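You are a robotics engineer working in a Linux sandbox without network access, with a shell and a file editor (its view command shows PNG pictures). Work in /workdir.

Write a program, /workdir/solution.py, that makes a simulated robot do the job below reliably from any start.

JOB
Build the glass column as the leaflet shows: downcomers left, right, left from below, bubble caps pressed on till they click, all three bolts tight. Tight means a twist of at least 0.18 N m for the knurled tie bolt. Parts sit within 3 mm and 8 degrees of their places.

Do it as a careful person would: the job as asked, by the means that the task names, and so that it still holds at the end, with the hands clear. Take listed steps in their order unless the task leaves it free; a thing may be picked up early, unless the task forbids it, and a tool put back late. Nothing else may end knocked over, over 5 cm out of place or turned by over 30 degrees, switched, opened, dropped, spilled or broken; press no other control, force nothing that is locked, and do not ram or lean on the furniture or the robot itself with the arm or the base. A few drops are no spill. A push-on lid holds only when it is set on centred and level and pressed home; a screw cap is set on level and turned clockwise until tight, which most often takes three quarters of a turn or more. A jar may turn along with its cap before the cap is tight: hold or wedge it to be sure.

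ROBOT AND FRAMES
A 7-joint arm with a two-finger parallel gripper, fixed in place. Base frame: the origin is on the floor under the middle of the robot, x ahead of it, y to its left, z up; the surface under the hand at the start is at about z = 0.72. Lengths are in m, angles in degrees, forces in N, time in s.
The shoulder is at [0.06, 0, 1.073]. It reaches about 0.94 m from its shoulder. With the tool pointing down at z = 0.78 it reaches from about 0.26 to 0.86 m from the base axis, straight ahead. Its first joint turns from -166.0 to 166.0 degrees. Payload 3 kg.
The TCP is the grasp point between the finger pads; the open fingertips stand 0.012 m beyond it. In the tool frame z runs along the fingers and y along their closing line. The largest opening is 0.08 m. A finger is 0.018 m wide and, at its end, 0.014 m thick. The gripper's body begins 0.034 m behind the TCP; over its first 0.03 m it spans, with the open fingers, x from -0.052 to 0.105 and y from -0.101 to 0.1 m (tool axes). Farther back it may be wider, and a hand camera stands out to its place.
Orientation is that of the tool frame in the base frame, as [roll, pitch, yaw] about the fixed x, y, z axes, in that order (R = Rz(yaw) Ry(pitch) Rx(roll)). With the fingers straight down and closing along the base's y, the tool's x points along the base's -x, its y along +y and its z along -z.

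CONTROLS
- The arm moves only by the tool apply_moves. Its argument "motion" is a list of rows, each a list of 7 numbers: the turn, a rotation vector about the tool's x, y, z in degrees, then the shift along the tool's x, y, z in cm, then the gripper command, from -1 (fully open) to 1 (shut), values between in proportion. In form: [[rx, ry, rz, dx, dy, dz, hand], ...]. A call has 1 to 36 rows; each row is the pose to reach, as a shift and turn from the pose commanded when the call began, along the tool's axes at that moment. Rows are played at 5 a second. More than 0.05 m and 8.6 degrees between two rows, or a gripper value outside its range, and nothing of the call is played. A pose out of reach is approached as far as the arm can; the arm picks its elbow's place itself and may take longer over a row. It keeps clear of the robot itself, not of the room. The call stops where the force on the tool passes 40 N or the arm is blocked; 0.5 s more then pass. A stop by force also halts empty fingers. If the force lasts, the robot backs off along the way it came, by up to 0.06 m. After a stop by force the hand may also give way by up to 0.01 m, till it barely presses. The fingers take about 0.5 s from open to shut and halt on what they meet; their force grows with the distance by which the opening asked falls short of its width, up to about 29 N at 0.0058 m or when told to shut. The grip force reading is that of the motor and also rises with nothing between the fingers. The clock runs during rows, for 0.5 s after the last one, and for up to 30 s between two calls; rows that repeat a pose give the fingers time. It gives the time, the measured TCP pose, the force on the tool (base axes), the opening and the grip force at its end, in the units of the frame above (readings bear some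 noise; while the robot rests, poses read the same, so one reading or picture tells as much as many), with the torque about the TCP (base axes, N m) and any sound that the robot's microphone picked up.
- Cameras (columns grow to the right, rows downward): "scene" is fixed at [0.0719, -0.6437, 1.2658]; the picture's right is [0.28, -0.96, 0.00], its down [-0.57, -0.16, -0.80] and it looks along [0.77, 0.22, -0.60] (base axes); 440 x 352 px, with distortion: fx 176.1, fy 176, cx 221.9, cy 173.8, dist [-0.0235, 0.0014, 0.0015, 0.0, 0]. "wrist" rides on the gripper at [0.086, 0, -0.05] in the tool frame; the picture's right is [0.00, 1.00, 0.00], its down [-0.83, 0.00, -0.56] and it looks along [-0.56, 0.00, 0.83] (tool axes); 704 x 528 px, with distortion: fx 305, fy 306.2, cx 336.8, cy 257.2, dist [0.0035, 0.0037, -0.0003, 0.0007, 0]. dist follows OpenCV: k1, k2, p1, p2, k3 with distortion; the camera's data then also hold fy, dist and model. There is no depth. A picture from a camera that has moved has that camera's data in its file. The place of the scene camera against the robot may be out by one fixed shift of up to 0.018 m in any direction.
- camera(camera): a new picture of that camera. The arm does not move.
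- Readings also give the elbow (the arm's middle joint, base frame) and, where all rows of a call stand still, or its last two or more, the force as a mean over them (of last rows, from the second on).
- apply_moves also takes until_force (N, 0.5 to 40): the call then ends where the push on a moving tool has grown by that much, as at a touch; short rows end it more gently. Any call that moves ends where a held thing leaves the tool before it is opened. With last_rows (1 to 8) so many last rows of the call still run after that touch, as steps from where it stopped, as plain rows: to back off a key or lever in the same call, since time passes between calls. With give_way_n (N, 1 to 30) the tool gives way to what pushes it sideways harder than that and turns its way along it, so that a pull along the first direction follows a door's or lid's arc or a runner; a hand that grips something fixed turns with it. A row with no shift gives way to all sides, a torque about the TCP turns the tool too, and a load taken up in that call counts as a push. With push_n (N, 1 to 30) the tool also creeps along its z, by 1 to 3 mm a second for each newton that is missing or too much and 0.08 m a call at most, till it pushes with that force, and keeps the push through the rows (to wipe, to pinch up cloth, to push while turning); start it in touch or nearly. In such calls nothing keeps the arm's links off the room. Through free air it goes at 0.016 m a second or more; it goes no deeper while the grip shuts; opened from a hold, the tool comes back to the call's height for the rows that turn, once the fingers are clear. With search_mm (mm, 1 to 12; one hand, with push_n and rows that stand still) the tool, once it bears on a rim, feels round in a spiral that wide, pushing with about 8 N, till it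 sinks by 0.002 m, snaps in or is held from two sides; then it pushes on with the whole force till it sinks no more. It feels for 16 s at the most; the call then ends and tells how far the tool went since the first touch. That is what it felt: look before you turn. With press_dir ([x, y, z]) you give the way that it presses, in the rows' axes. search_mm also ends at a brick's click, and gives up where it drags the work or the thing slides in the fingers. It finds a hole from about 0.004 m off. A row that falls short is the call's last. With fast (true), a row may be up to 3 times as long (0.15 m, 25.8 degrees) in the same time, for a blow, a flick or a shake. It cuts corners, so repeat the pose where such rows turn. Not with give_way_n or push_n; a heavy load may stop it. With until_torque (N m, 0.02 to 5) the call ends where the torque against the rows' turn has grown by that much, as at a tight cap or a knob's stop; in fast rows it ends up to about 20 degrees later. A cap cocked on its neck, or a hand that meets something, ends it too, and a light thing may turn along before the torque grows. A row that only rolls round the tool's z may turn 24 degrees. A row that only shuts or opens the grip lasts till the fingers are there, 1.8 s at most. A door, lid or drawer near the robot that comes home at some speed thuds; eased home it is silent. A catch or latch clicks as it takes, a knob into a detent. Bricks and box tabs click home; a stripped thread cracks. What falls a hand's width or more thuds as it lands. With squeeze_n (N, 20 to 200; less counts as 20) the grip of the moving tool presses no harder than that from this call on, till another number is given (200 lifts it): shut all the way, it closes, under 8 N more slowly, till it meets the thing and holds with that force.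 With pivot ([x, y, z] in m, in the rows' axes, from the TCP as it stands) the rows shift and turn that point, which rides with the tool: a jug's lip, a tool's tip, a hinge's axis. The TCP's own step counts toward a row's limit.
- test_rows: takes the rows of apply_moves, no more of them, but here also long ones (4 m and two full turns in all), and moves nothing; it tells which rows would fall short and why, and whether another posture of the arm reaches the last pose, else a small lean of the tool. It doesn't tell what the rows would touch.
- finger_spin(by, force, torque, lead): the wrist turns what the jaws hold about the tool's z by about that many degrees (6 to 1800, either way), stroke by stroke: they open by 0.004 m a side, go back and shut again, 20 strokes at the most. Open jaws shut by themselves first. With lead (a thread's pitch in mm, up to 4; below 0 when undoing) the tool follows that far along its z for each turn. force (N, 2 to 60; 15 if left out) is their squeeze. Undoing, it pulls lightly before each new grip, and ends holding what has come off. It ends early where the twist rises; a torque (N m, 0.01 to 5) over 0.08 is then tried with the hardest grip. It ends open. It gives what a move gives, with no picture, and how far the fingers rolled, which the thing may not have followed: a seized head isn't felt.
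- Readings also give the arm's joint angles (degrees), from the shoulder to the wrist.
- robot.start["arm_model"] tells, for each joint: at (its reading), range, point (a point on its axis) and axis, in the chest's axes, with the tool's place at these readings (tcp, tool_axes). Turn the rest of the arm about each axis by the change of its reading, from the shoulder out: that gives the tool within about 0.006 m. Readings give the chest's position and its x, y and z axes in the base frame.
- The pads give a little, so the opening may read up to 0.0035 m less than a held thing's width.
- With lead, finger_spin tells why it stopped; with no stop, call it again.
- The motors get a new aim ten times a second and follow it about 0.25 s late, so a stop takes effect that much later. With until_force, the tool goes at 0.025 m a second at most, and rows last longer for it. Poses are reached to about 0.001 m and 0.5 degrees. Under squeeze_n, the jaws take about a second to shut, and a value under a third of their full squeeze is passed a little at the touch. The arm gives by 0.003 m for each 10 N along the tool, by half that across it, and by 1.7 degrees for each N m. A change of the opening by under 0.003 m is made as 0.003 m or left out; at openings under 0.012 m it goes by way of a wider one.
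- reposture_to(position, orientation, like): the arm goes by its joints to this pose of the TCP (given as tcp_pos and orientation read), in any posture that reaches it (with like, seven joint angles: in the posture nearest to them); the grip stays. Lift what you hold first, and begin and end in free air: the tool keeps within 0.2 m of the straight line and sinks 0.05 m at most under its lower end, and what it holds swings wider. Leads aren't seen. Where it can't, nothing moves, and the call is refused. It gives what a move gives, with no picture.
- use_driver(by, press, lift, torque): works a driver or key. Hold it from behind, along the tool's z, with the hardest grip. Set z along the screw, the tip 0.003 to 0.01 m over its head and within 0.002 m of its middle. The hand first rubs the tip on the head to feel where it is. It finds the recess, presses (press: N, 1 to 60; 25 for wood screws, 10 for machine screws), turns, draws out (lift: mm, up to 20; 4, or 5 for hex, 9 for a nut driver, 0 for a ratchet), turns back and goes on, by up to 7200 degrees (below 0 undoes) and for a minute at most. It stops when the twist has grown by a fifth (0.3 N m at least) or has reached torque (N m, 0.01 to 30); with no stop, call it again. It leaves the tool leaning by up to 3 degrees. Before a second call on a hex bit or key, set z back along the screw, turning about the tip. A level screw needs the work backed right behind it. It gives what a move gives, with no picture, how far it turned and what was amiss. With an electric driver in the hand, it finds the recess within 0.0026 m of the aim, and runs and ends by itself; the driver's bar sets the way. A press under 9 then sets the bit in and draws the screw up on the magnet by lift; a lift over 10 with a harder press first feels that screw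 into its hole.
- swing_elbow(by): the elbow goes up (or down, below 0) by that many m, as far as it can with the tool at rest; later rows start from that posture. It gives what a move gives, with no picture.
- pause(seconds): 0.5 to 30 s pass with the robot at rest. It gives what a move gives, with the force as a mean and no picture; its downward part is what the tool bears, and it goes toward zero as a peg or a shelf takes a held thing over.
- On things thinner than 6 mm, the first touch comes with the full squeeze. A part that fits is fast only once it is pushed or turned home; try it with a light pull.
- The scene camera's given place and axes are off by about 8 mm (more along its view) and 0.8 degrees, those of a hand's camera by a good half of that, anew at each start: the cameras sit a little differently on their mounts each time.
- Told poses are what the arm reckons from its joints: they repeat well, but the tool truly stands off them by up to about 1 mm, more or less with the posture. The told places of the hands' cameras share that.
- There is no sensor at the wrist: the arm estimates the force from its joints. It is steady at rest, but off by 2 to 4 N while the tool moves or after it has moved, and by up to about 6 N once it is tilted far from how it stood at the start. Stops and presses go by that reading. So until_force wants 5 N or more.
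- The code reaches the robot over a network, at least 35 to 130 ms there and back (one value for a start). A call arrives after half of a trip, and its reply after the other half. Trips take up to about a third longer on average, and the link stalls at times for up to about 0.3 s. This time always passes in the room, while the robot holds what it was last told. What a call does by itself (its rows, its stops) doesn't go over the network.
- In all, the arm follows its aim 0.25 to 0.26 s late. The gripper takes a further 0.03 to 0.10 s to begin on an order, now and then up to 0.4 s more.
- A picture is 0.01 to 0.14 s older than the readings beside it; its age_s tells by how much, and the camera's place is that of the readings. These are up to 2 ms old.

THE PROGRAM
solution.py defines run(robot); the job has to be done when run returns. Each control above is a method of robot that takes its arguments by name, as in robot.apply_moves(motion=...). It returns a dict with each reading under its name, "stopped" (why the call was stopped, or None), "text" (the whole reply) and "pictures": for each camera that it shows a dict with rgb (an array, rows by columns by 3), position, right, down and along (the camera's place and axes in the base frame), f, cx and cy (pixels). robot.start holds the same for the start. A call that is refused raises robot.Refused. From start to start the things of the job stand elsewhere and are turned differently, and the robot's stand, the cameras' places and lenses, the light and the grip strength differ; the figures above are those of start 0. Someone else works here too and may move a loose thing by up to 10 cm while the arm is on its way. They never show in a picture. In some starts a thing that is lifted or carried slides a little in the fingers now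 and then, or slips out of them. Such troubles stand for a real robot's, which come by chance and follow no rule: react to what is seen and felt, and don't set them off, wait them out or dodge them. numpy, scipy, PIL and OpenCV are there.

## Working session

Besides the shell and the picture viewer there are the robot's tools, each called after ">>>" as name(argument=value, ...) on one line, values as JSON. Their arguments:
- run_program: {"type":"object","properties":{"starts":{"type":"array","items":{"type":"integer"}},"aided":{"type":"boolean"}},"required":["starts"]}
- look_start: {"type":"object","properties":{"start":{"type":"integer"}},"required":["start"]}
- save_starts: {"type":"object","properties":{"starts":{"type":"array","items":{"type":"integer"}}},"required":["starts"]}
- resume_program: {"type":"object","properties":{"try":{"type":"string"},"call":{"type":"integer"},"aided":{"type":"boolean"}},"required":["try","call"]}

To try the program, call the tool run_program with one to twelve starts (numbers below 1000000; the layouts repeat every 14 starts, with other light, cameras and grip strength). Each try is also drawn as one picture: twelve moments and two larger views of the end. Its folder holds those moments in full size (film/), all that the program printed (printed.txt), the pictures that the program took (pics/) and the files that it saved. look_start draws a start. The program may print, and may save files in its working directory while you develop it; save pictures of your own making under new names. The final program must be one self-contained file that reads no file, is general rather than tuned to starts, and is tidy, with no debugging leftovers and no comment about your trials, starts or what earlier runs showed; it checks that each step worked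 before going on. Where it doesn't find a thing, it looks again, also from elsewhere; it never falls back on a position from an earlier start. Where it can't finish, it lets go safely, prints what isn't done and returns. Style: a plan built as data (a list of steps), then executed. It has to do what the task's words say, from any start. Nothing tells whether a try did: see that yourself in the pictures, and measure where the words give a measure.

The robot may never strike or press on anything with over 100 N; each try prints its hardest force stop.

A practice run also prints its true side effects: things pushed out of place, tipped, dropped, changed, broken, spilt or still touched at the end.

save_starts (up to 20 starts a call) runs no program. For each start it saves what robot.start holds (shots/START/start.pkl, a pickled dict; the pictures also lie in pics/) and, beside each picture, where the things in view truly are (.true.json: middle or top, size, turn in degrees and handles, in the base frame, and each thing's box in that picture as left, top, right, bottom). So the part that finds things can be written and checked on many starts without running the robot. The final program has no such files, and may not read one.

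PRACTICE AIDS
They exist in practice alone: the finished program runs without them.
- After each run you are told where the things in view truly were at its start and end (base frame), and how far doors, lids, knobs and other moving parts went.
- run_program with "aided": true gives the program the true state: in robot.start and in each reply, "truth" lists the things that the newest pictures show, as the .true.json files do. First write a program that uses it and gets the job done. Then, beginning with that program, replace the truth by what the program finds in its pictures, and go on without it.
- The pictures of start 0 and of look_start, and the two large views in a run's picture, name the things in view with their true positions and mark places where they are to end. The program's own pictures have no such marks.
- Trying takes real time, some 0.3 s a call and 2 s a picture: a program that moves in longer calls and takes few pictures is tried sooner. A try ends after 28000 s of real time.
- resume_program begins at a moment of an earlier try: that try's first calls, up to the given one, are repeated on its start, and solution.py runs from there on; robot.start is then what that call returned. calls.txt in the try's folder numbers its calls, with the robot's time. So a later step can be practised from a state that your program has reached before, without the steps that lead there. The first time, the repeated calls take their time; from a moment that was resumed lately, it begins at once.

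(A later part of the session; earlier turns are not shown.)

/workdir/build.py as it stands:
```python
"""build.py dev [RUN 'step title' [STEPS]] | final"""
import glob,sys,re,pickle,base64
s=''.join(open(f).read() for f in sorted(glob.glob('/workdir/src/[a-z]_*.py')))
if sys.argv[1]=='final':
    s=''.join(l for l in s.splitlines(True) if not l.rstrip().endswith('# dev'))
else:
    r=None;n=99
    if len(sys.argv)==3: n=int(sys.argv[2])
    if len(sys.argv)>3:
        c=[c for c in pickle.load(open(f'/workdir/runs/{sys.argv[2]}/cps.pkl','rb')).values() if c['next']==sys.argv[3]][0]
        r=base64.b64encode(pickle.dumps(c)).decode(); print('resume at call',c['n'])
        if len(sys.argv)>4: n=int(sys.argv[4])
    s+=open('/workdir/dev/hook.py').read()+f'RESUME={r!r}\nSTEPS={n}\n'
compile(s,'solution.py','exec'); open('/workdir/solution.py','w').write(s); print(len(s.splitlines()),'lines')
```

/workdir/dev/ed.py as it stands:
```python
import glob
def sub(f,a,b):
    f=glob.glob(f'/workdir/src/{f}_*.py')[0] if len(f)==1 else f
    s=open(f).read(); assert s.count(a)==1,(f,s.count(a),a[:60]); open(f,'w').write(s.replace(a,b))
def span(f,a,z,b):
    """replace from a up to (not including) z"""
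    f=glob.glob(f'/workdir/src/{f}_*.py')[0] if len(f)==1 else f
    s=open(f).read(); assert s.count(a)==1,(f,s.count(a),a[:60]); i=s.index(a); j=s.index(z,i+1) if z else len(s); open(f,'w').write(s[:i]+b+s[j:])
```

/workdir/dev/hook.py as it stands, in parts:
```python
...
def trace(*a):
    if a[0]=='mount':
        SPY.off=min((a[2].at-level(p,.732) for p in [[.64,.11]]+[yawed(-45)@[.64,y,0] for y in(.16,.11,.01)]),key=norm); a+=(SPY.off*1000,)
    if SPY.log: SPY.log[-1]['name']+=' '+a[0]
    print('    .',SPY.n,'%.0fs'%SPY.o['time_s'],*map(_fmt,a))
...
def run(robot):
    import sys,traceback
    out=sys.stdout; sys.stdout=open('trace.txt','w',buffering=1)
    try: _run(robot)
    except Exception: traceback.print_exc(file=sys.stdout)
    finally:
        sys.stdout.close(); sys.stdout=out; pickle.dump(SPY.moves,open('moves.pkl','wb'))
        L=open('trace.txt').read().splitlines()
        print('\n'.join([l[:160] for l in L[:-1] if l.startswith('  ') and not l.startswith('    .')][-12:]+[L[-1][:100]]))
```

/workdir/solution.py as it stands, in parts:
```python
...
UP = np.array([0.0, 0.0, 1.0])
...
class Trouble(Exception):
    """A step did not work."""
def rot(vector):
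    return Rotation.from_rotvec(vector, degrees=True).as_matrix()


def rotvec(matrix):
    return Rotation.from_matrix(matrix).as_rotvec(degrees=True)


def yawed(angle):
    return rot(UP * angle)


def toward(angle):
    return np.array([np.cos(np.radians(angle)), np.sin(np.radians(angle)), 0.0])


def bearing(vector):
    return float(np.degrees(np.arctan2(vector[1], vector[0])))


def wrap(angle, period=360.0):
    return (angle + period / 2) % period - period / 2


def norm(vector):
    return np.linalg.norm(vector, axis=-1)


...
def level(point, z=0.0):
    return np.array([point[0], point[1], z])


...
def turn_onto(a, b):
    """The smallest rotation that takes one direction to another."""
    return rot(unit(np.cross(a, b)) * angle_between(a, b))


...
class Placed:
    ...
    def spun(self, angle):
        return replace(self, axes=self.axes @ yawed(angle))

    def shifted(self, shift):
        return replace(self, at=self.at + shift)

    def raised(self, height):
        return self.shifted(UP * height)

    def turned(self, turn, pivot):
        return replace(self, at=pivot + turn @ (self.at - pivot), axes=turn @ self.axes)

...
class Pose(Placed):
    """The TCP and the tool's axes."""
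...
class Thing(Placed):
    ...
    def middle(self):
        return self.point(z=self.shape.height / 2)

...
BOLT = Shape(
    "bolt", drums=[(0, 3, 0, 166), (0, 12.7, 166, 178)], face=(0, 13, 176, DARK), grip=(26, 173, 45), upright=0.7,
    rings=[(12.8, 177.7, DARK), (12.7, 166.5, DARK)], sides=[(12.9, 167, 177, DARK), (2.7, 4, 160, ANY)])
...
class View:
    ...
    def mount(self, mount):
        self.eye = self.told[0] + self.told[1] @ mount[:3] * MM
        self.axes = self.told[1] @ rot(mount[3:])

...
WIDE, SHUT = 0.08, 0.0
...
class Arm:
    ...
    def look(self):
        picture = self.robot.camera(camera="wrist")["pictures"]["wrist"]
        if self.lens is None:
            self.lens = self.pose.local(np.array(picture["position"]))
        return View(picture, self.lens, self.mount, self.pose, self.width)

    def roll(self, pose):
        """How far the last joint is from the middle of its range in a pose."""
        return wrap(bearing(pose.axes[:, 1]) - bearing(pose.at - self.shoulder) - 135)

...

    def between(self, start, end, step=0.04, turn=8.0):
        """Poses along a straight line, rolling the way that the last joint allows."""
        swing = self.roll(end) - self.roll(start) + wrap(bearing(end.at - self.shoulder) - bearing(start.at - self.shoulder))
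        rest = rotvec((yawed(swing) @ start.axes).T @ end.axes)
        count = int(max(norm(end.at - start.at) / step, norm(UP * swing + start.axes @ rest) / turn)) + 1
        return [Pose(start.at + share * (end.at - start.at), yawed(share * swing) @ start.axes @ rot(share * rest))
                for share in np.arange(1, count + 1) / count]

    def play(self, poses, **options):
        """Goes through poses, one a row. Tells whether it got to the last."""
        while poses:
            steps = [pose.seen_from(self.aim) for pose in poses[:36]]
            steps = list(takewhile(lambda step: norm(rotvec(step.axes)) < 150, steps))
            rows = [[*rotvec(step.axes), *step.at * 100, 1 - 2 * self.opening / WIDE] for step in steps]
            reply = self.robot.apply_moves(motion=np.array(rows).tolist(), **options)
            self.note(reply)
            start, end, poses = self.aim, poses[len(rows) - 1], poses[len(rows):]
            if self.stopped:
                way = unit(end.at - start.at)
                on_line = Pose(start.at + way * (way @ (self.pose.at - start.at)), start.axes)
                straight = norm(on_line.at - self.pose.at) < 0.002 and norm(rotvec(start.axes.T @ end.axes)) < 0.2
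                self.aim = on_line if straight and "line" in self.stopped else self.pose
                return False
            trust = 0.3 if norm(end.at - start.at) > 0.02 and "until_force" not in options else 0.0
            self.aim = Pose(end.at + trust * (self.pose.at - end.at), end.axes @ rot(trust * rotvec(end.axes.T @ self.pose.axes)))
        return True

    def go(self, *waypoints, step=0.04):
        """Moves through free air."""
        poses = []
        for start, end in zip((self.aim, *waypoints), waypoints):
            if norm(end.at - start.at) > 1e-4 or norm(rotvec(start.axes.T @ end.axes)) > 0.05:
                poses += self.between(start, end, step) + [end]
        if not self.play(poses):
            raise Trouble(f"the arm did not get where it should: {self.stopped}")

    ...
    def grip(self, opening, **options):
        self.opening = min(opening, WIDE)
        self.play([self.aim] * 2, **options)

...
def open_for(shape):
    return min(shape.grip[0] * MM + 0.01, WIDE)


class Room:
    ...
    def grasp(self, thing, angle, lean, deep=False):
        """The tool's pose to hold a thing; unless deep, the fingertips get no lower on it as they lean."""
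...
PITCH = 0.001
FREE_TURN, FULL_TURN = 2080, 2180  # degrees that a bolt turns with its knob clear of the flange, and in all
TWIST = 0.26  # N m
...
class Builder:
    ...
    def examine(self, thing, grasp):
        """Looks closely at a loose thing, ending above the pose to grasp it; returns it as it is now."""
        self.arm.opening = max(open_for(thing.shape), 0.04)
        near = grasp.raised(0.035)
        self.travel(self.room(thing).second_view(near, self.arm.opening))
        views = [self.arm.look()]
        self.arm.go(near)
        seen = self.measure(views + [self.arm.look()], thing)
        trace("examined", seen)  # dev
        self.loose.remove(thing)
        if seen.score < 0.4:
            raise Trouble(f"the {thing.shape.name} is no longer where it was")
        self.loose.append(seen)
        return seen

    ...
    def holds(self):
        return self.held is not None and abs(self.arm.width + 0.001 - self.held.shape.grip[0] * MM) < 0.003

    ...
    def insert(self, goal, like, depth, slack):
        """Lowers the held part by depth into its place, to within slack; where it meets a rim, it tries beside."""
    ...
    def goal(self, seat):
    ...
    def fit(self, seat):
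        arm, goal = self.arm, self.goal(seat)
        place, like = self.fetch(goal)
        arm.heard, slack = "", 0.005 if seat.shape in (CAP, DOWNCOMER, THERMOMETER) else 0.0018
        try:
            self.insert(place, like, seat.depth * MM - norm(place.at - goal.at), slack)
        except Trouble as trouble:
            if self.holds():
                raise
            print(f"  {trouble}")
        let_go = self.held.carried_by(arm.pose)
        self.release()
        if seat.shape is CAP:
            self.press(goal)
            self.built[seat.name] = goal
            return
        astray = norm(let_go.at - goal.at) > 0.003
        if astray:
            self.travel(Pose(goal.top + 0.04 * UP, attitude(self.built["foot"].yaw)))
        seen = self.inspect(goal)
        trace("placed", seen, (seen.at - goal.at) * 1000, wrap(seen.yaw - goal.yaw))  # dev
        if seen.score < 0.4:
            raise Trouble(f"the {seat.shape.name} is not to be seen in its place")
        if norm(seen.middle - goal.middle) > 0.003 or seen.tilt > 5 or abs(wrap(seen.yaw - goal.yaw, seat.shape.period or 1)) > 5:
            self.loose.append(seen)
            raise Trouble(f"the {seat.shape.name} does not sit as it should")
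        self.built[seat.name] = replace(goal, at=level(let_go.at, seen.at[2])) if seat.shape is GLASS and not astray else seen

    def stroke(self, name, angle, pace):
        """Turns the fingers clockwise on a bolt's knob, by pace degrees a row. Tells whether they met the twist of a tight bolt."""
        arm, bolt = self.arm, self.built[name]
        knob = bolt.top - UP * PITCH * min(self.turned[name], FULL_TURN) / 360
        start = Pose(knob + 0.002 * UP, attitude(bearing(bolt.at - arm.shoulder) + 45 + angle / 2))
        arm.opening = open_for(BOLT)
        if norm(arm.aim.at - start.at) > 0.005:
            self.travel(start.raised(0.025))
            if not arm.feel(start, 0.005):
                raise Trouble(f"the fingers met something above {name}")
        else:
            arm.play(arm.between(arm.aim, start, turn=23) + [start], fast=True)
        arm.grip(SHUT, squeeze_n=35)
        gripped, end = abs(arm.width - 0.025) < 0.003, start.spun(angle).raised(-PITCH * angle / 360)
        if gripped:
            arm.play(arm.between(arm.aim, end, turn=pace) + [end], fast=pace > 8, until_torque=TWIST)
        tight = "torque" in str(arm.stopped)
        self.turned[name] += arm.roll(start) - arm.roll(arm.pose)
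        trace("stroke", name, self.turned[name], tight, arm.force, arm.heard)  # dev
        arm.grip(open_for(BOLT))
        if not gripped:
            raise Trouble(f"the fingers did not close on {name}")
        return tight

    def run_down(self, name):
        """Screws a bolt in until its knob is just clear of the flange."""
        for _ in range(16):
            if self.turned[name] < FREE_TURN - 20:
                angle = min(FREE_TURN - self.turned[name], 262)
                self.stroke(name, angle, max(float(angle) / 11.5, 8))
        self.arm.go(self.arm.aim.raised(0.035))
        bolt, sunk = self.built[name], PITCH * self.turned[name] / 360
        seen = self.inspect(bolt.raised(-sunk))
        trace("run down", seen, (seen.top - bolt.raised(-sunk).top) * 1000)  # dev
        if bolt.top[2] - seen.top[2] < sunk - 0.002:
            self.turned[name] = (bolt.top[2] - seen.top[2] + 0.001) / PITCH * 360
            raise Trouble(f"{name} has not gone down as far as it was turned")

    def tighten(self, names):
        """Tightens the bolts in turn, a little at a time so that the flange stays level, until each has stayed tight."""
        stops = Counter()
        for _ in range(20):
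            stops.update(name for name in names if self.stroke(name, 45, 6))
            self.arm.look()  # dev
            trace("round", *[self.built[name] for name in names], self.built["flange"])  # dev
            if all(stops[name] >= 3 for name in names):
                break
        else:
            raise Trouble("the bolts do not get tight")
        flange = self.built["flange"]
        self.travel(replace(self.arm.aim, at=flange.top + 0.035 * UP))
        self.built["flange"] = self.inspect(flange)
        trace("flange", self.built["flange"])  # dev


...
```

```bash
cd /workdir/dev; python - <<'E'
from ed import *
span('e','    def between','    def play','''    def between(self, start, end, step=0.04, turn=8.0):
        """Poses along a straight line, changing the tilt evenly and rolling the way that the last joint allows."""
        tilt, last_tilt = (rotvec(turn_onto(-UP, pose.axes[:, 2])) for pose in (start, end))
        plumb = rot(-tilt) @ start.axes
        swing = self.roll(end) - self.roll(start) + wrap(bearing(end.at - self.shoulder) - bearing(start.at - self.shoulder))
        swing += wrap(bearing(rot(-last_tilt) @ end.axes[:, 1]) - bearing(plumb[:, 1]) - swing)
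        count = int(max(norm(end.at - start.at) / step, (abs(swing) + norm(last_tilt - tilt)) / turn)) + 1
        return [Pose(start.at + share * (end.at - start.at), rot(tilt + share * (last_tilt - tilt)) @ yawed(share * swing) @ plumb)
                for share in np.arange(1, count + 1) / count]

''')
span('g','''        gripped, end = abs''','    def run_down','''        if abs(arm.width - 0.025) > 0.003:
            arm.grip(open_for(BOLT))
            raise Trouble(f"the fingers did not close on {name}")
        end = start.spun(angle).raised(-PITCH * angle / 360)
        tight = not arm.play(arm.between(arm.aim, end, turn=pace) + [end], fast=pace > 8, until_torque=TWIST)
        self.turned[name] += arm.roll(start) - arm.roll(arm.pose)
        trace("stroke", name, self.turned[name], tight, arm.force, arm.heard)  # dev
        if tight and self.turned[name] > FREE_TURN:  # on, until the fingers slip
            arm.play(arm.between(arm.aim, arm.aim.spun(20), turn=7))
        arm.grip(open_for(BOLT))
        return tight

''')
sub('g','all(stops[name] >= 3 for','all(stops[name] >= 4 for')
sub('g','''            if self.holds():
                raise
            print(f"  {trouble}")''','''            if self.holds() or norm(level(arm.pose.at - goal.at)) > 0.06:
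                raise
            print(f"  {trouble}")''')
sub('g','''        if seen.score < 0.4:
            raise Trouble(f"the {seat.shape.name} is not to be''','''        if seen.score < 0.4 or seen.middle[2] < goal.middle[2] - 0.008:
            raise Trouble(f"the {seat.shape.name} is not to be''')
sub('e','''f"the arm did not get where it should: {self.stopped}"''','''self.stopped.split(";")[0]''')
E
cat > drop.py <<'E'

# ---- drop test
_take=Builder.take; _done=set()
def _dropping(self,thing,grasp):
    _take(self,thing,grasp); arm=self.arm; k=len(self.built)
    rng=np.random.default_rng(int(abs(arm.mount[0])*1e4)+k)
    if k in _done or rng.uniform()>DROP.get(thing.shape.name,0): _done.add(k); return
    _done.add(k); h=rng.uniform(*HEIGHT); p=grasp.raised(h).shifted(toward(rng.uniform(0,360))*rng.uniform(*SIDE)*(thing.shape is not BOLT))
    arm.go(p.turned(rot(toward(rng.uniform(0,360))*TILT),p.at),step=.015); arm.grip(arm.width+.008); arm.play([arm.aim]*4); arm.grip(SHUT); arm.look()
    T=sorted((q for q in SPY.truth if thing.shape.name in q['name']),key=lambda q:norm(thing.middle-q['centre']))
    print('  DROP %s h%.0f'%(thing.shape.name[:5],h*1000),T and '%.0fmm T%d'%(norm(thing.middle-T[0]['centre'])*1000,T[0]['tilt']))
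    raise Trouble('')
Builder.take=_dropping
E
cd ..; python - <<'E'
import sys; sys.path.insert(0,'dev')
from ed import *
sub('/workdir/dev/hook.py',"""print('\\n'.join([l[:160] for l in L[:-1] if l.startswith('  ') and not l.startswith('    .')][-12:]+[L[-1][:100]]))""","""print(' |'.join([l[1:100] for l in L[:-1] if l.startswith('  ') and l.strip() and not l.startswith('    .') and not 'call' in l][-24:]+[L[-1][:40]]))""")
E
python build.py dev; cat dev/drop.py >> solution.py; echo "DROP=dict(glass=.25,plate=.4,downcomer=.6,cap=.6,flange=1,bolt=.5,thermometer=1); HEIGHT=(.025,.07); SIDE=(0,.002); TILT=0" >> solution.py
```

```text
1361 lines
```

>>> run_program(starts=[70,71,73,74,76,77,79,82], aided=true)

```text
start 70: the program ran to its end; ended at 2498 s after 1309 calls; force stops 0; side effects: none; picture: runs/023_start70/film.png
truly, at the start (base frame, m): sight glass middle [0.933, -0.145, 0.749], turned -14.0 degrees; bubble plate middle [0.778, -0.311, 0.75], turned 45.0 degrees; brass downcomer middle [0.444, -0.414, 0.748], turned -86.0 degrees; sight glass middle [0.845, -0.237, 0.749], turned -135.0 degrees; bubble plate middle [0.714, -0.247, 0.75], turned -135.0 degrees; brass downcomer middle [0.389, -0.453, 0.75], turned -135.0 degrees; sight glass middle [0.841, -0.054, 0.749], turned -159.0 degrees; bubble plate middle [0.651, -0.184, 0.75], turned 45.0 degrees; brass downcomer middle [0.35, -0.491, 0.75], turned -135.0 degrees; sight glass middle [0.765, -0.115, 0.749], turned -105.0 degrees; three-lobed head flange middle [0.327, -0.589, 0.757], turned -135.0 degrees; dial thermometer middle [0.348, -0.358, 0.736], turned 160.0 degrees; bubble cap middle [0.51, -0.47, 0.741], turned -129.0 degrees; bubble cap middle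 [0.431, -0.495, 0.741], turned -135.0 degrees; bubble cap middle [0.413, -0.611, 0.741], turned 65.0 degrees; knurled tie bolt middle [0.545, -0.544, 0.821], turned -135.0 degrees
truly, at the end (base frame, m): sight glass middle [0.566, -0.339, 0.769], turned -151.0 degrees; bubble plate middle [0.566, -0.34, 0.792], turned 45.0 degrees; sight glass middle [0.566, -0.339, 0.843], turned -115.0 degrees; sight glass middle [0.567, -0.339, 0.806], turned -135.0 degrees; three-lobed head flange middle [0.575, -0.348, 0.91], turned -135.0 degrees; dial thermometer middle [0.566, -0.338, 0.927], turned -132.0 degrees; knurled tie bolt middle [0.602, -0.376, 0.828], turned -158.0 degrees; knurled tie bolt middle [0.579, -0.289, 0.828], turned -104.0 degrees; knurled tie bolt middle [0.515, -0.353, 0.828], turned -125.0 degrees; column foot middle [0.569, -0.343, 0.744], turned -135.0 degrees; column kit board middle [0.587, -0.361, 0.748], turned -135.0 degrees; column leaflet middle [0.952, -0.382, 0.853], turned -136.0 degrees
 DROP plate h63 3mm T6 | the cap is no longer where it was | DROP cap h46 2mm T0 | DROP downc h42 1mm T0 | DROP cap h31 2mm T0 | DROP glass h35 1mm T0 | DROP plate h64 0mm T0 | DROP glass h66 1mm T0 | DROP flang h49 13mm T0 | stopped in row 4: the held thing left the tool | DROP bolt h64 1mm T0 | DROP therm h31 0mm T65 | the thermometer does not sit as it should |the column is built

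start 71: the program ran to its end; ended at 927 s after 559 calls; force stops 0; side effects: none; picture: runs/023_start71/film.png
truly, at the start (base frame, m): sight glass middle [0.769, 0.495, 0.749], turned 77.0 degrees; bubble plate middle [0.77, 0.28, 0.75], turned 90.0 degrees; brass downcomer middle [0.595, -0.04, 0.75], turned -90.0 degrees; sight glass middle [0.765, 0.38, 0.749], turned -90.0 degrees; bubble plate middle [0.68, 0.28, 0.75], turned -90.0 degrees; brass downcomer middle [0.595, -0.095, 0.75], turned -90.0 degrees; sight glass middle [0.654, 0.527, 0.749], turned 134.0 degrees; bubble plate middle [0.59, 0.28, 0.75], turned 90.0 degrees; brass downcomer middle [0.595, -0.15, 0.75], turned -90.0 degrees; sight glass middle [0.64, 0.424, 0.749], turned -154.0 degrees; three-lobed head flange middle [0.648, -0.235, 0.757], turned -90.0 degrees; dial thermometer middle [0.812, 0.043, 0.751], turned -88.0 degrees; bubble cap middle [0.749, -0.011, 0.741], turned -17.0 degrees; bubble cap middle [0.64, -0.094, 0.741], turned -168.0 degrees; bubble cap middle [0.738, -0.177, 0.741], turned -37.0 degrees; knurled tie bolt middle [0.77, -0.05, 0.821], turned -90.0 degrees
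truly, at the end (base frame, m): sight glass middle [0.769, 0.495, 0.749], turned 77.0 degrees; bubble plate middle [0.77, 0.28, 0.75], turned 90.0 degrees; brass downcomer middle [0.641, 0.128, 0.789], turned -60.0 degrees; sight glass middle [0.641, 0.11, 0.806], turned -89.0 degrees; bubble plate middle [0.641, 0.11, 0.792], turned 88.0 degrees; brass downcomer middle [0.643, 0.093, 0.826], turned -54.0 degrees; sight glass middle [0.654, 0.527, 0.749], turned 134.0 degrees; bubble plate middle [0.642, 0.111, 0.829], turned -89.0 degrees; brass downcomer middle [0.595, -0.15, 0.75], turned -90.0 degrees; sight glass middle [0.64, 0.11, 0.769], turned -169.0 degrees; three-lobed head flange middle [0.648, -0.235, 0.757], turned -90.0 degrees; dial thermometer middle [0.812, 0.043, 0.751], turned -88.0 degrees; bubble cap middle [0.641, 0.11, 0.798], turned -97.0 degrees; bubble cap middle [0.612, -0.084, 0.741], turned -29.0 degrees; bubble cap middle [0.738, -0.177, 0.741], turned -37.0 degrees; knurled tie bolt middle [0.77, -0.05, 0.821], turned -90.0 degrees
 DROP glass h32 2mm T0 | the glass is no longer where it was | DROP plate h43 3mm T6 | DROP downc h26 2mm T0 | DROP cap h45 27mm T145 | the cap does not go into its place | the cap does not go into its place | the cap does not go into its place | the cap does not go into its place |not done: fit cap 2, fit glass 3, fit pl

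start 73: the program ran to its end; ended at 1287 s after 604 calls; force stops 0; side effects: none; picture: runs/023_start73/film.png
truly, at the start (base frame, m): sight glass middle [0.79, 0.495, 0.749], turned 127.0 degrees; bubble plate middle [0.77, 0.28, 0.75], turned 90.0 degrees; brass downcomer middle [0.595, -0.04, 0.75], turned -90.0 degrees; sight glass middle [0.765, 0.38, 0.749], turned -90.0 degrees; bubble plate middle [0.68, 0.28, 0.75], turned -90.0 degrees; brass downcomer middle [0.599, -0.081, 0.75], turned 13.0 degrees; sight glass middle [0.674, 0.518, 0.749], turned 71.0 degrees; bubble plate middle [0.59, 0.28, 0.75], turned 90.0 degrees; brass downcomer middle [0.595, -0.15, 0.75], turned -90.0 degrees; sight glass middle [0.624, 0.407, 0.749], turned 131.0 degrees; three-lobed head flange middle [0.648, -0.235, 0.757], turned -90.0 degrees; dial thermometer middle [0.709, -0.115, 0.751], turned -138.0 degrees; bubble cap middle [0.629, -0.033, 0.741], turned 24.0 degrees; bubble cap middle [0.655, -0.095, 0.741], turned -90.0 degrees; bubble cap middle [0.655, -0.15, 0.741], turned -90.0 degrees; knurled tie bolt middle [0.77, -0.05, 0.821], turned -90.0 degrees
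truly, at the end (base frame, m): sight glass middle [0.79, 0.495, 0.749], turned 127.0 degrees; bubble plate middle [0.641, 0.11, 0.866], turned 90.0 degrees; sight glass middle [0.641, 0.11, 0.769], turned -111.0 degrees; bubble plate middle [0.641, 0.11, 0.792], turned 90.0 degrees; sight glass middle [0.641, 0.11, 0.843], turned 100.0 degrees; bubble plate middle [0.641, 0.11, 0.829], turned -92.0 degrees; brass downcomer middle [0.64, 0.092, 0.826], turned -60.0 degrees; sight glass middle [0.641, 0.11, 0.806], turned 100.0 degrees; three-lobed head flange middle [0.648, -0.235, 0.757], turned -90.0 degrees; dial thermometer middle [0.709, -0.115, 0.751], turned -138.0 degrees; bubble cap middle [0.655, -0.15, 0.741], turned -90.0 degrees; knurled tie bolt middle [0.77, -0.05, 0.821], turned -90.0 degrees; knurled tie bolt middle [0.77, -0.135, 0.821], turned -90.0 degrees; knurled tie bolt middle [0.77, -0.22, 0.821], turned -90.0 degrees; column foot middle [0.645, 0.11, 0.744], turned -90.0 degrees; column kit board middle [0.67, 0.11, 0.748], turned -90.0 degrees
 stopped in row 7: the held thing left the tool | DROP downc h39 15mm T90 | DROP cap h63 6mm T19 | the cap does not go into its place | the hand can't get at the downcomer | the hand can't get at the downcomer | the hand can't get at the downcomer | the hand can't get at the downcomer | the hand can't get at the downcomer |not done: fit downcomer 3, fit cap 3, fi

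start 74: the program ran to its end; ended at 1848 s after 1136 calls; force stops 0; side effects: none; picture: runs/023_start74/film.png
truly, at the start (base frame, m): sight glass middle [0.742, 0.518, 0.749], turned -44.0 degrees; bubble plate middle [0.77, 0.28, 0.75], turned 90.0 degrees; brass downcomer middle [0.613, 0.0, 0.748], turned 178.0 degrees; sight glass middle [0.765, 0.38, 0.749], turned -90.0 degrees; bubble plate middle [0.68, 0.28, 0.75], turned -90.0 degrees; brass downcomer middle [0.595, -0.095, 0.75], turned -90.0 degrees; sight glass middle [0.639, 0.478, 0.749], turned 125.0 degrees; bubble plate middle [0.59, 0.28, 0.75], turned 90.0 degrees; brass downcomer middle [0.595, -0.15, 0.75], turned -90.0 degrees; sight glass middle [0.685, 0.384, 0.749], turned 83.0 degrees; three-lobed head flange middle [0.648, -0.235, 0.757], turned -90.0 degrees; dial thermometer middle [0.53, 0.029, 0.751], turned 16.0 degrees; bubble cap middle [0.707, -0.011, 0.741], turned -80.0 degrees; bubble cap middle [0.655, -0.095, 0.741], turned -90.0 degrees; bubble cap middle [0.655, -0.15, 0.741], turned -90.0 degrees; knurled tie bolt middle [0.77, -0.05, 0.821], turned -90.0 degrees
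truly, at the end (base frame, m): sight glass middle [0.64, 0.11, 0.88], turned -15.0 degrees; bubble plate middle [0.64, 0.11, 0.866], turned 89.0 degrees; sight glass middle [0.641, 0.109, 0.806], turned -46.0 degrees; bubble plate middle [0.64, 0.109, 0.792], turned 90.0 degrees; sight glass middle [0.64, 0.11, 0.843], turned 124.0 degrees; bubble plate middle [0.64, 0.11, 0.829], turned -90.0 degrees; sight glass middle [0.64, 0.109, 0.769], turned 53.0 degrees; three-lobed head flange middle [0.653, 0.11, 0.91], turned -90.0 degrees; dial thermometer middle [0.64, 0.11, 0.927], turned -89.0 degrees; knurled tie bolt middle [0.692, 0.109, 0.828], turned -89.0 degrees; knurled tie bolt middle [0.614, 0.155, 0.828], turned -70.0 degrees; knurled tie bolt middle [0.614, 0.065, 0.828], turned -86.0 degrees; column foot middle [0.645, 0.11, 0.744], turned -90.0 degrees; column kit board middle [0.67, 0.11, 0.748], turned -90.0 degrees
 DROP plate h27 0mm T0 | DROP downc h64 1mm T0 | DROP cap h33 2mm T0 | the cap is no longer where it was | DROP glass h44 2mm T0 | DROP downc h26 55mm T0 | DROP cap h55 1mm T0 | DROP downc h37 1mm T90 | DROP flang h26 13mm T0 | DROP bolt h28 1mm T1 | DROP bolt h51 1mm T1 | DROP therm h61 2mm T0 |the column is built

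start 76: the program ran to its end; ended at 1398 s after 698 calls; force stops 0; side effects: none; picture: runs/023_start76/film.png
truly, at the start (base frame, m): sight glass middle [0.806, -0.276, 0.749], turned -135.0 degrees; bubble plate middle [0.672, -0.417, 0.75], turned 45.0 degrees; sight glass middle [0.748, -0.359, 0.749], turned -137.0 degrees; bubble plate middle [0.608, -0.354, 0.75], turned -135.0 degrees; sight glass middle [0.733, -0.172, 0.749], turned 176.0 degrees; bubble plate middle [0.544, -0.29, 0.75], turned 45.0 degrees; sight glass middle [0.642, -0.256, 0.749], turned 108.0 degrees; three-lobed head flange middle [0.221, -0.695, 0.757], turned -135.0 degrees; dial thermometer middle [0.504, -0.609, 0.751], turned 27.0 degrees; bubble cap middle [0.424, -0.586, 0.741], turned 85.0 degrees; bubble cap middle [0.325, -0.601, 0.741], turned -135.0 degrees; bubble cap middle [0.282, -0.622, 0.741], turned -78.0 degrees; knurled tie bolt middle [0.438, -0.651, 0.821], turned -135.0 degrees; knurled tie bolt middle [0.378, -0.711, 0.821], turned -135.0 degrees; knurled tie bolt middle [0.318, -0.771, 0.821], turned -135.0 degrees
truly, at the end (base frame, m): sight glass middle [0.46, -0.446, 0.843], turned -88.0 degrees; bubble plate middle [0.46, -0.446, 0.866], turned 45.0 degrees; sight glass middle [0.46, -0.446, 0.806], turned -107.0 degrees; bubble plate middle [0.46, -0.446, 0.792], turned 44.0 degrees; brass downcomer middle [0.229, -0.571, 0.738], turned 86.0 degrees; sight glass middle [0.733, -0.172, 0.749], turned 176.0 degrees; bubble plate middle [0.46, -0.447, 0.829], turned -132.0 degrees; brass downcomer middle [0.448, -0.46, 0.826], turned -102.0 degrees; sight glass middle [0.46, -0.446, 0.769], turned 92.0 degrees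; three-lobed head flange middle [0.221, -0.695, 0.757], turned -135.0 degrees; dial thermometer middle [0.504, -0.609, 0.751], turned 27.0 degrees; bubble cap middle [0.282, -0.622, 0.741], turned -78.0 degrees; knurled tie bolt middle [0.438, -0.651, 0.821], turned -135.0 degrees; knurled tie bolt middle [0.378, -0.711, 0.821], turned -135.0 degrees; knurled tie bolt middle [0.318, -0.771, 0.821], turned -135.0 degrees; column foot middle [0.463, -0.449, 0.744], turned -135.0 degrees
 DROP plate h47 1mm T0 | DROP downc h45 11mm T23 | the downcomer does not go into its place | DROP cap h37 1mm T0 | DROP glass h60 2mm T0 | DROP downc h26 57mm T90 | DROP plate h57 1mm T0 | the hand can't get at the downcomer | the hand can't get at the downcomer | the hand can't get at the downcomer | the hand can't get at the downcomer | the hand can't get at the downcomer |not done: fit downcomer 3, fit cap 3, fi

start 77: the program ran to its end; ended at 2629 s after 1473 calls; force stops 0; side effects: none; picture: runs/023_start77/film.png
truly, at the start (base frame, m): sight glass middle [0.753, 0.518, 0.749], turned 17.0 degrees; bubble plate middle [0.77, 0.28, 0.75], turned 90.0 degrees; brass downcomer middle [0.595, -0.04, 0.75], turned -90.0 degrees; sight glass middle [0.776, 0.373, 0.749], turned 28.0 degrees; bubble plate middle [0.68, 0.28, 0.75], turned -90.0 degrees; brass downcomer middle [0.595, -0.095, 0.75], turned -90.0 degrees; sight glass middle [0.631, 0.49, 0.749], turned -16.0 degrees; bubble plate middle [0.59, 0.28, 0.75], turned 90.0 degrees; brass downcomer middle [0.595, -0.15, 0.75], turned -90.0 degrees; sight glass middle [0.674, 0.386, 0.749], turned -36.0 degrees; three-lobed head flange middle [0.648, -0.235, 0.757], turned -90.0 degrees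; dial thermometer middle [0.802, 0.113, 0.752], turned -3.0 degrees; bubble cap middle [0.626, -0.055, 0.741], turned -92.0 degrees; bubble cap middle [0.655, -0.095, 0.741], turned -90.0 degrees; bubble cap middle [0.655, -0.15, 0.741], turned -90.0 degrees; knurled tie bolt middle [0.77, -0.05, 0.821], turned -90.0 degrees
truly, at the end (base frame, m): sight glass middle [0.64, 0.11, 0.88], turned -105.0 degrees; bubble plate middle [0.64, 0.11, 0.866], turned 88.0 degrees; sight glass middle [0.64, 0.11, 0.806], turned 57.0 degrees; bubble plate middle [0.64, 0.11, 0.792], turned 90.0 degrees; sight glass middle [0.64, 0.111, 0.843], turned 44.0 degrees; bubble plate middle [0.64, 0.11, 0.829], turned -90.0 degrees; brass downcomer middle [0.641, 0.092, 0.826], turned -58.0 degrees; sight glass middle [0.64, 0.11, 0.769], turned -51.0 degrees; three-lobed head flange middle [0.653, 0.11, 0.91], turned -91.0 degrees; dial thermometer middle [0.833, 0.11, 0.741], turned -95.0 degrees; knurled tie bolt middle [0.692, 0.11, 0.828], turned -116.0 degrees; knurled tie bolt middle [0.614, 0.155, 0.828], turned -20.0 degrees; knurled tie bolt middle [0.613, 0.065, 0.828], turned -75.0 degrees; column foot middle [0.645, 0.11, 0.744], turned -90.0 degrees; column kit board middle [0.67, 0.11, 0.748], turned -90.0 degrees
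 DROP glass h51 0mm T0 | DROP plate h46 0mm T0 | DROP downc h57 0mm T0 | DROP cap h30 0mm T0 | DROP glass h68 1mm T0 | DROP plate h42 1mm T0 | DROP downc h37 47mm T90 | DROP cap h57 0mm T0 | DROP glass h55 3mm T0 | DROP downc h35 1mm T90 | no downcomer is to be seen | no downcomer is to be seen | DROP flang h66 9mm T13 | DROP bolt h61 2mm T1 | DROP bolt h37 1mm T0 | DROP therm h62 34mm T91 | no thermometer is to be seen | no thermometer is to be seen | no thermometer is to be seen | no thermometer is to be seen |not done: fit the thermometer

start 79: the program ran to its end; ended at 1748 s after 1045 calls; force stops 0; side effects: none; picture: runs/023_start79/film.png
truly, at the start (base frame, m): sight glass middle [0.872, -0.262, 0.746], turned 35.0 degrees; bubble plate middle [0.672, -0.417, 0.75], turned 45.0 degrees; brass downcomer middle [0.364, -0.501, 0.748], turned 169.0 degrees; sight glass middle [0.739, -0.343, 0.749], turned -135.0 degrees; bubble plate middle [0.608, -0.354, 0.75], turned -135.0 degrees; brass downcomer middle [0.283, -0.559, 0.75], turned -135.0 degrees; sight glass middle [0.752, -0.161, 0.749], turned -76.0 degrees; bubble plate middle [0.544, -0.29, 0.75], turned 45.0 degrees; brass downcomer middle [0.244, -0.598, 0.75], turned -135.0 degrees; sight glass middle [0.668, -0.272, 0.749], turned -135.0 degrees; three-lobed head flange middle [0.221, -0.695, 0.757], turned -135.0 degrees; dial thermometer middle [0.575, -0.576, 0.751], turned 156.0 degrees; bubble cap middle [0.364, -0.562, 0.741], turned -135.0 degrees; bubble cap middle [0.325, -0.601, 0.741], turned -135.0 degrees; bubble cap middle [0.286, -0.64, 0.741], turned -135.0 degrees; knurled tie bolt middle [0.438, -0.651, 0.821], turned -135.0 degrees
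truly, at the end (base frame, m): three-lobed head flange middle [0.469, -0.455, 0.91], turned -135.0 degrees; dial thermometer middle [0.46, -0.446, 0.927], turned -131.0 degrees; knurled tie bolt middle [0.496, -0.483, 0.828], turned -151.0 degrees; knurled tie bolt middle [0.473, -0.396, 0.828], turned -118.0 degrees; knurled tie bolt middle [0.409, -0.459, 0.828], turned -105.0 degrees; column foot middle [0.463, -0.449, 0.744], turned -135.0 degrees; column kit board middle [0.481, -0.467, 0.748], turned -135.0 degrees
 DROP downc h56 1mm T0 | stopped in row 4: the held thing left the tool | stopped in row 4: the held thing left the tool | DROP plate h48 3mm T7 | DROP plate h69 2mm T0 | DROP flang h26 12mm T0 | DROP bolt h55 2mm T1 | DROP bolt h44 2mm T1 | DROP bolt h59 2mm T0 | DROP therm h37 2mm T0 |the column is built

start 82: the program ran to its end; ended at 1388 s after 917 calls; force stops 0; side effects: none; picture: runs/023_start82/film.png
truly, at the start (base frame, m): sight glass middle [0.765, 0.475, 0.749], turned -90.0 degrees; bubble plate middle [0.77, 0.28, 0.75], turned 90.0 degrees; brass downcomer middle [0.595, -0.04, 0.75], turned -90.0 degrees; sight glass middle [0.765, 0.38, 0.749], turned -90.0 degrees; bubble plate middle [0.68, 0.28, 0.75], turned -90.0 degrees; brass downcomer middle [0.595, -0.095, 0.75], turned -90.0 degrees; sight glass middle [0.68, 0.458, 0.749], turned -1.0 degrees; bubble plate middle [0.59, 0.28, 0.75], turned 90.0 degrees; brass downcomer middle [0.595, -0.15, 0.75], turned -90.0 degrees; sight glass middle [0.665, 0.38, 0.749], turned -90.0 degrees; three-lobed head flange middle [0.648, -0.235, 0.757], turned -90.0 degrees; dial thermometer middle [0.528, -0.127, 0.751], turned -59.0 degrees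; bubble cap middle [0.623, -0.006, 0.741], turned 30.0 degrees; bubble cap middle [0.655, -0.095, 0.741], turned -90.0 degrees; bubble cap middle [0.672, -0.149, 0.741], turned -35.0 degrees; knurled tie bolt middle [0.77, -0.05, 0.821], turned -90.0 degrees
truly, at the end (base frame, m): sight glass middle [0.64, 0.111, 0.806], turned -75.0 degrees; sight glass middle [0.64, 0.111, 0.843], turned 28.0 degrees; three-lobed head flange middle [0.653, 0.111, 0.91], turned -90.0 degrees; dial thermometer middle [0.64, 0.111, 0.927], turned -87.0 degrees; knurled tie bolt middle [0.692, 0.11, 0.828], turned -121.0 degrees; knurled tie bolt middle [0.614, 0.155, 0.828], turned -43.0 degrees; knurled tie bolt middle [0.614, 0.065, 0.828], turned -87.0 degrees; column foot middle [0.645, 0.11, 0.744], turned -90.0 degrees; column kit board middle [0.67, 0.11, 0.748], turned -90.0 degrees
 DROP cap h34 1mm T0 | DROP glass h42 1mm T0 | DROP plate h63 16mm T15 | DROP downc h59 1mm T0 | DROP flang h62 17mm T8 | DROP therm h44 1mm T0 |the column is built
```

```bash
cd /workdir; ls; wc -l src/*; cat build.py; ls runs 2>/dev/null | tail -5; ls dev
```

```text
build.py
dev
pics
runs
shots
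solution.py
src
start0
tab.py
  104 src/a_head.py
  163 src/b_kit.py
  229 src/c_view.py
  117 src/d_find.py
  139 src/e_arm.py
  124 src/f_plan.py
  419 src/g_job.py
 1295 total
"""build.py dev [RUN 'step title' [STEPS]] | final"""
import glob,sys,re,pickle,base64
s=''.join(open(f).read() for f in sorted(glob.glob('/workdir/src/[a-z]_*.py')))
if sys.argv[1]=='final':
    s=''.join(l for l in s.splitlines(True) if not l.rstrip().endswith('# dev'))
else:
    r=None;n=99
    if len(sys.argv)==3: n=int(sys.argv[2])
    if len(sys.argv)>3:
        c=[c for c in pickle.load(open(f'/workdir/runs/{sys.argv[2]}/cps.pkl','rb')).values() if c['next']==sys.argv[3]][0]
        r=base64.b64encode(pickle.dumps(c)).decode(); print('resume at call',c['n'])
        if len(sys.argv)>4: n=int(sys.argv[4])
    s+=open('/workdir/dev/hook.py').read()+f'RESUME={r!r}\nSTEPS={n}\n'
compile(s,'solution.py','exec'); open('/workdir/solution.py','w').write(s); print(len(s.splitlines()),'lines')
023_start74
023_start76
023_start77
023_start79
023_start82
cal.pkl
cal0.py
common.py
drop.py
ed.py
hook.py
layouts.py
lg.py
lib0.py
lib1.py
mont.py
moved.py
mv.py
pc.py
pr.sh
slides.py
st.py
t_cal.py
t_dbg.py
t_dim.py
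t_find.py
t_held.py
t_mc.py
t_plan.py
t_shape.py
t_sv.py
tr.py
turn.py
vis.py
```

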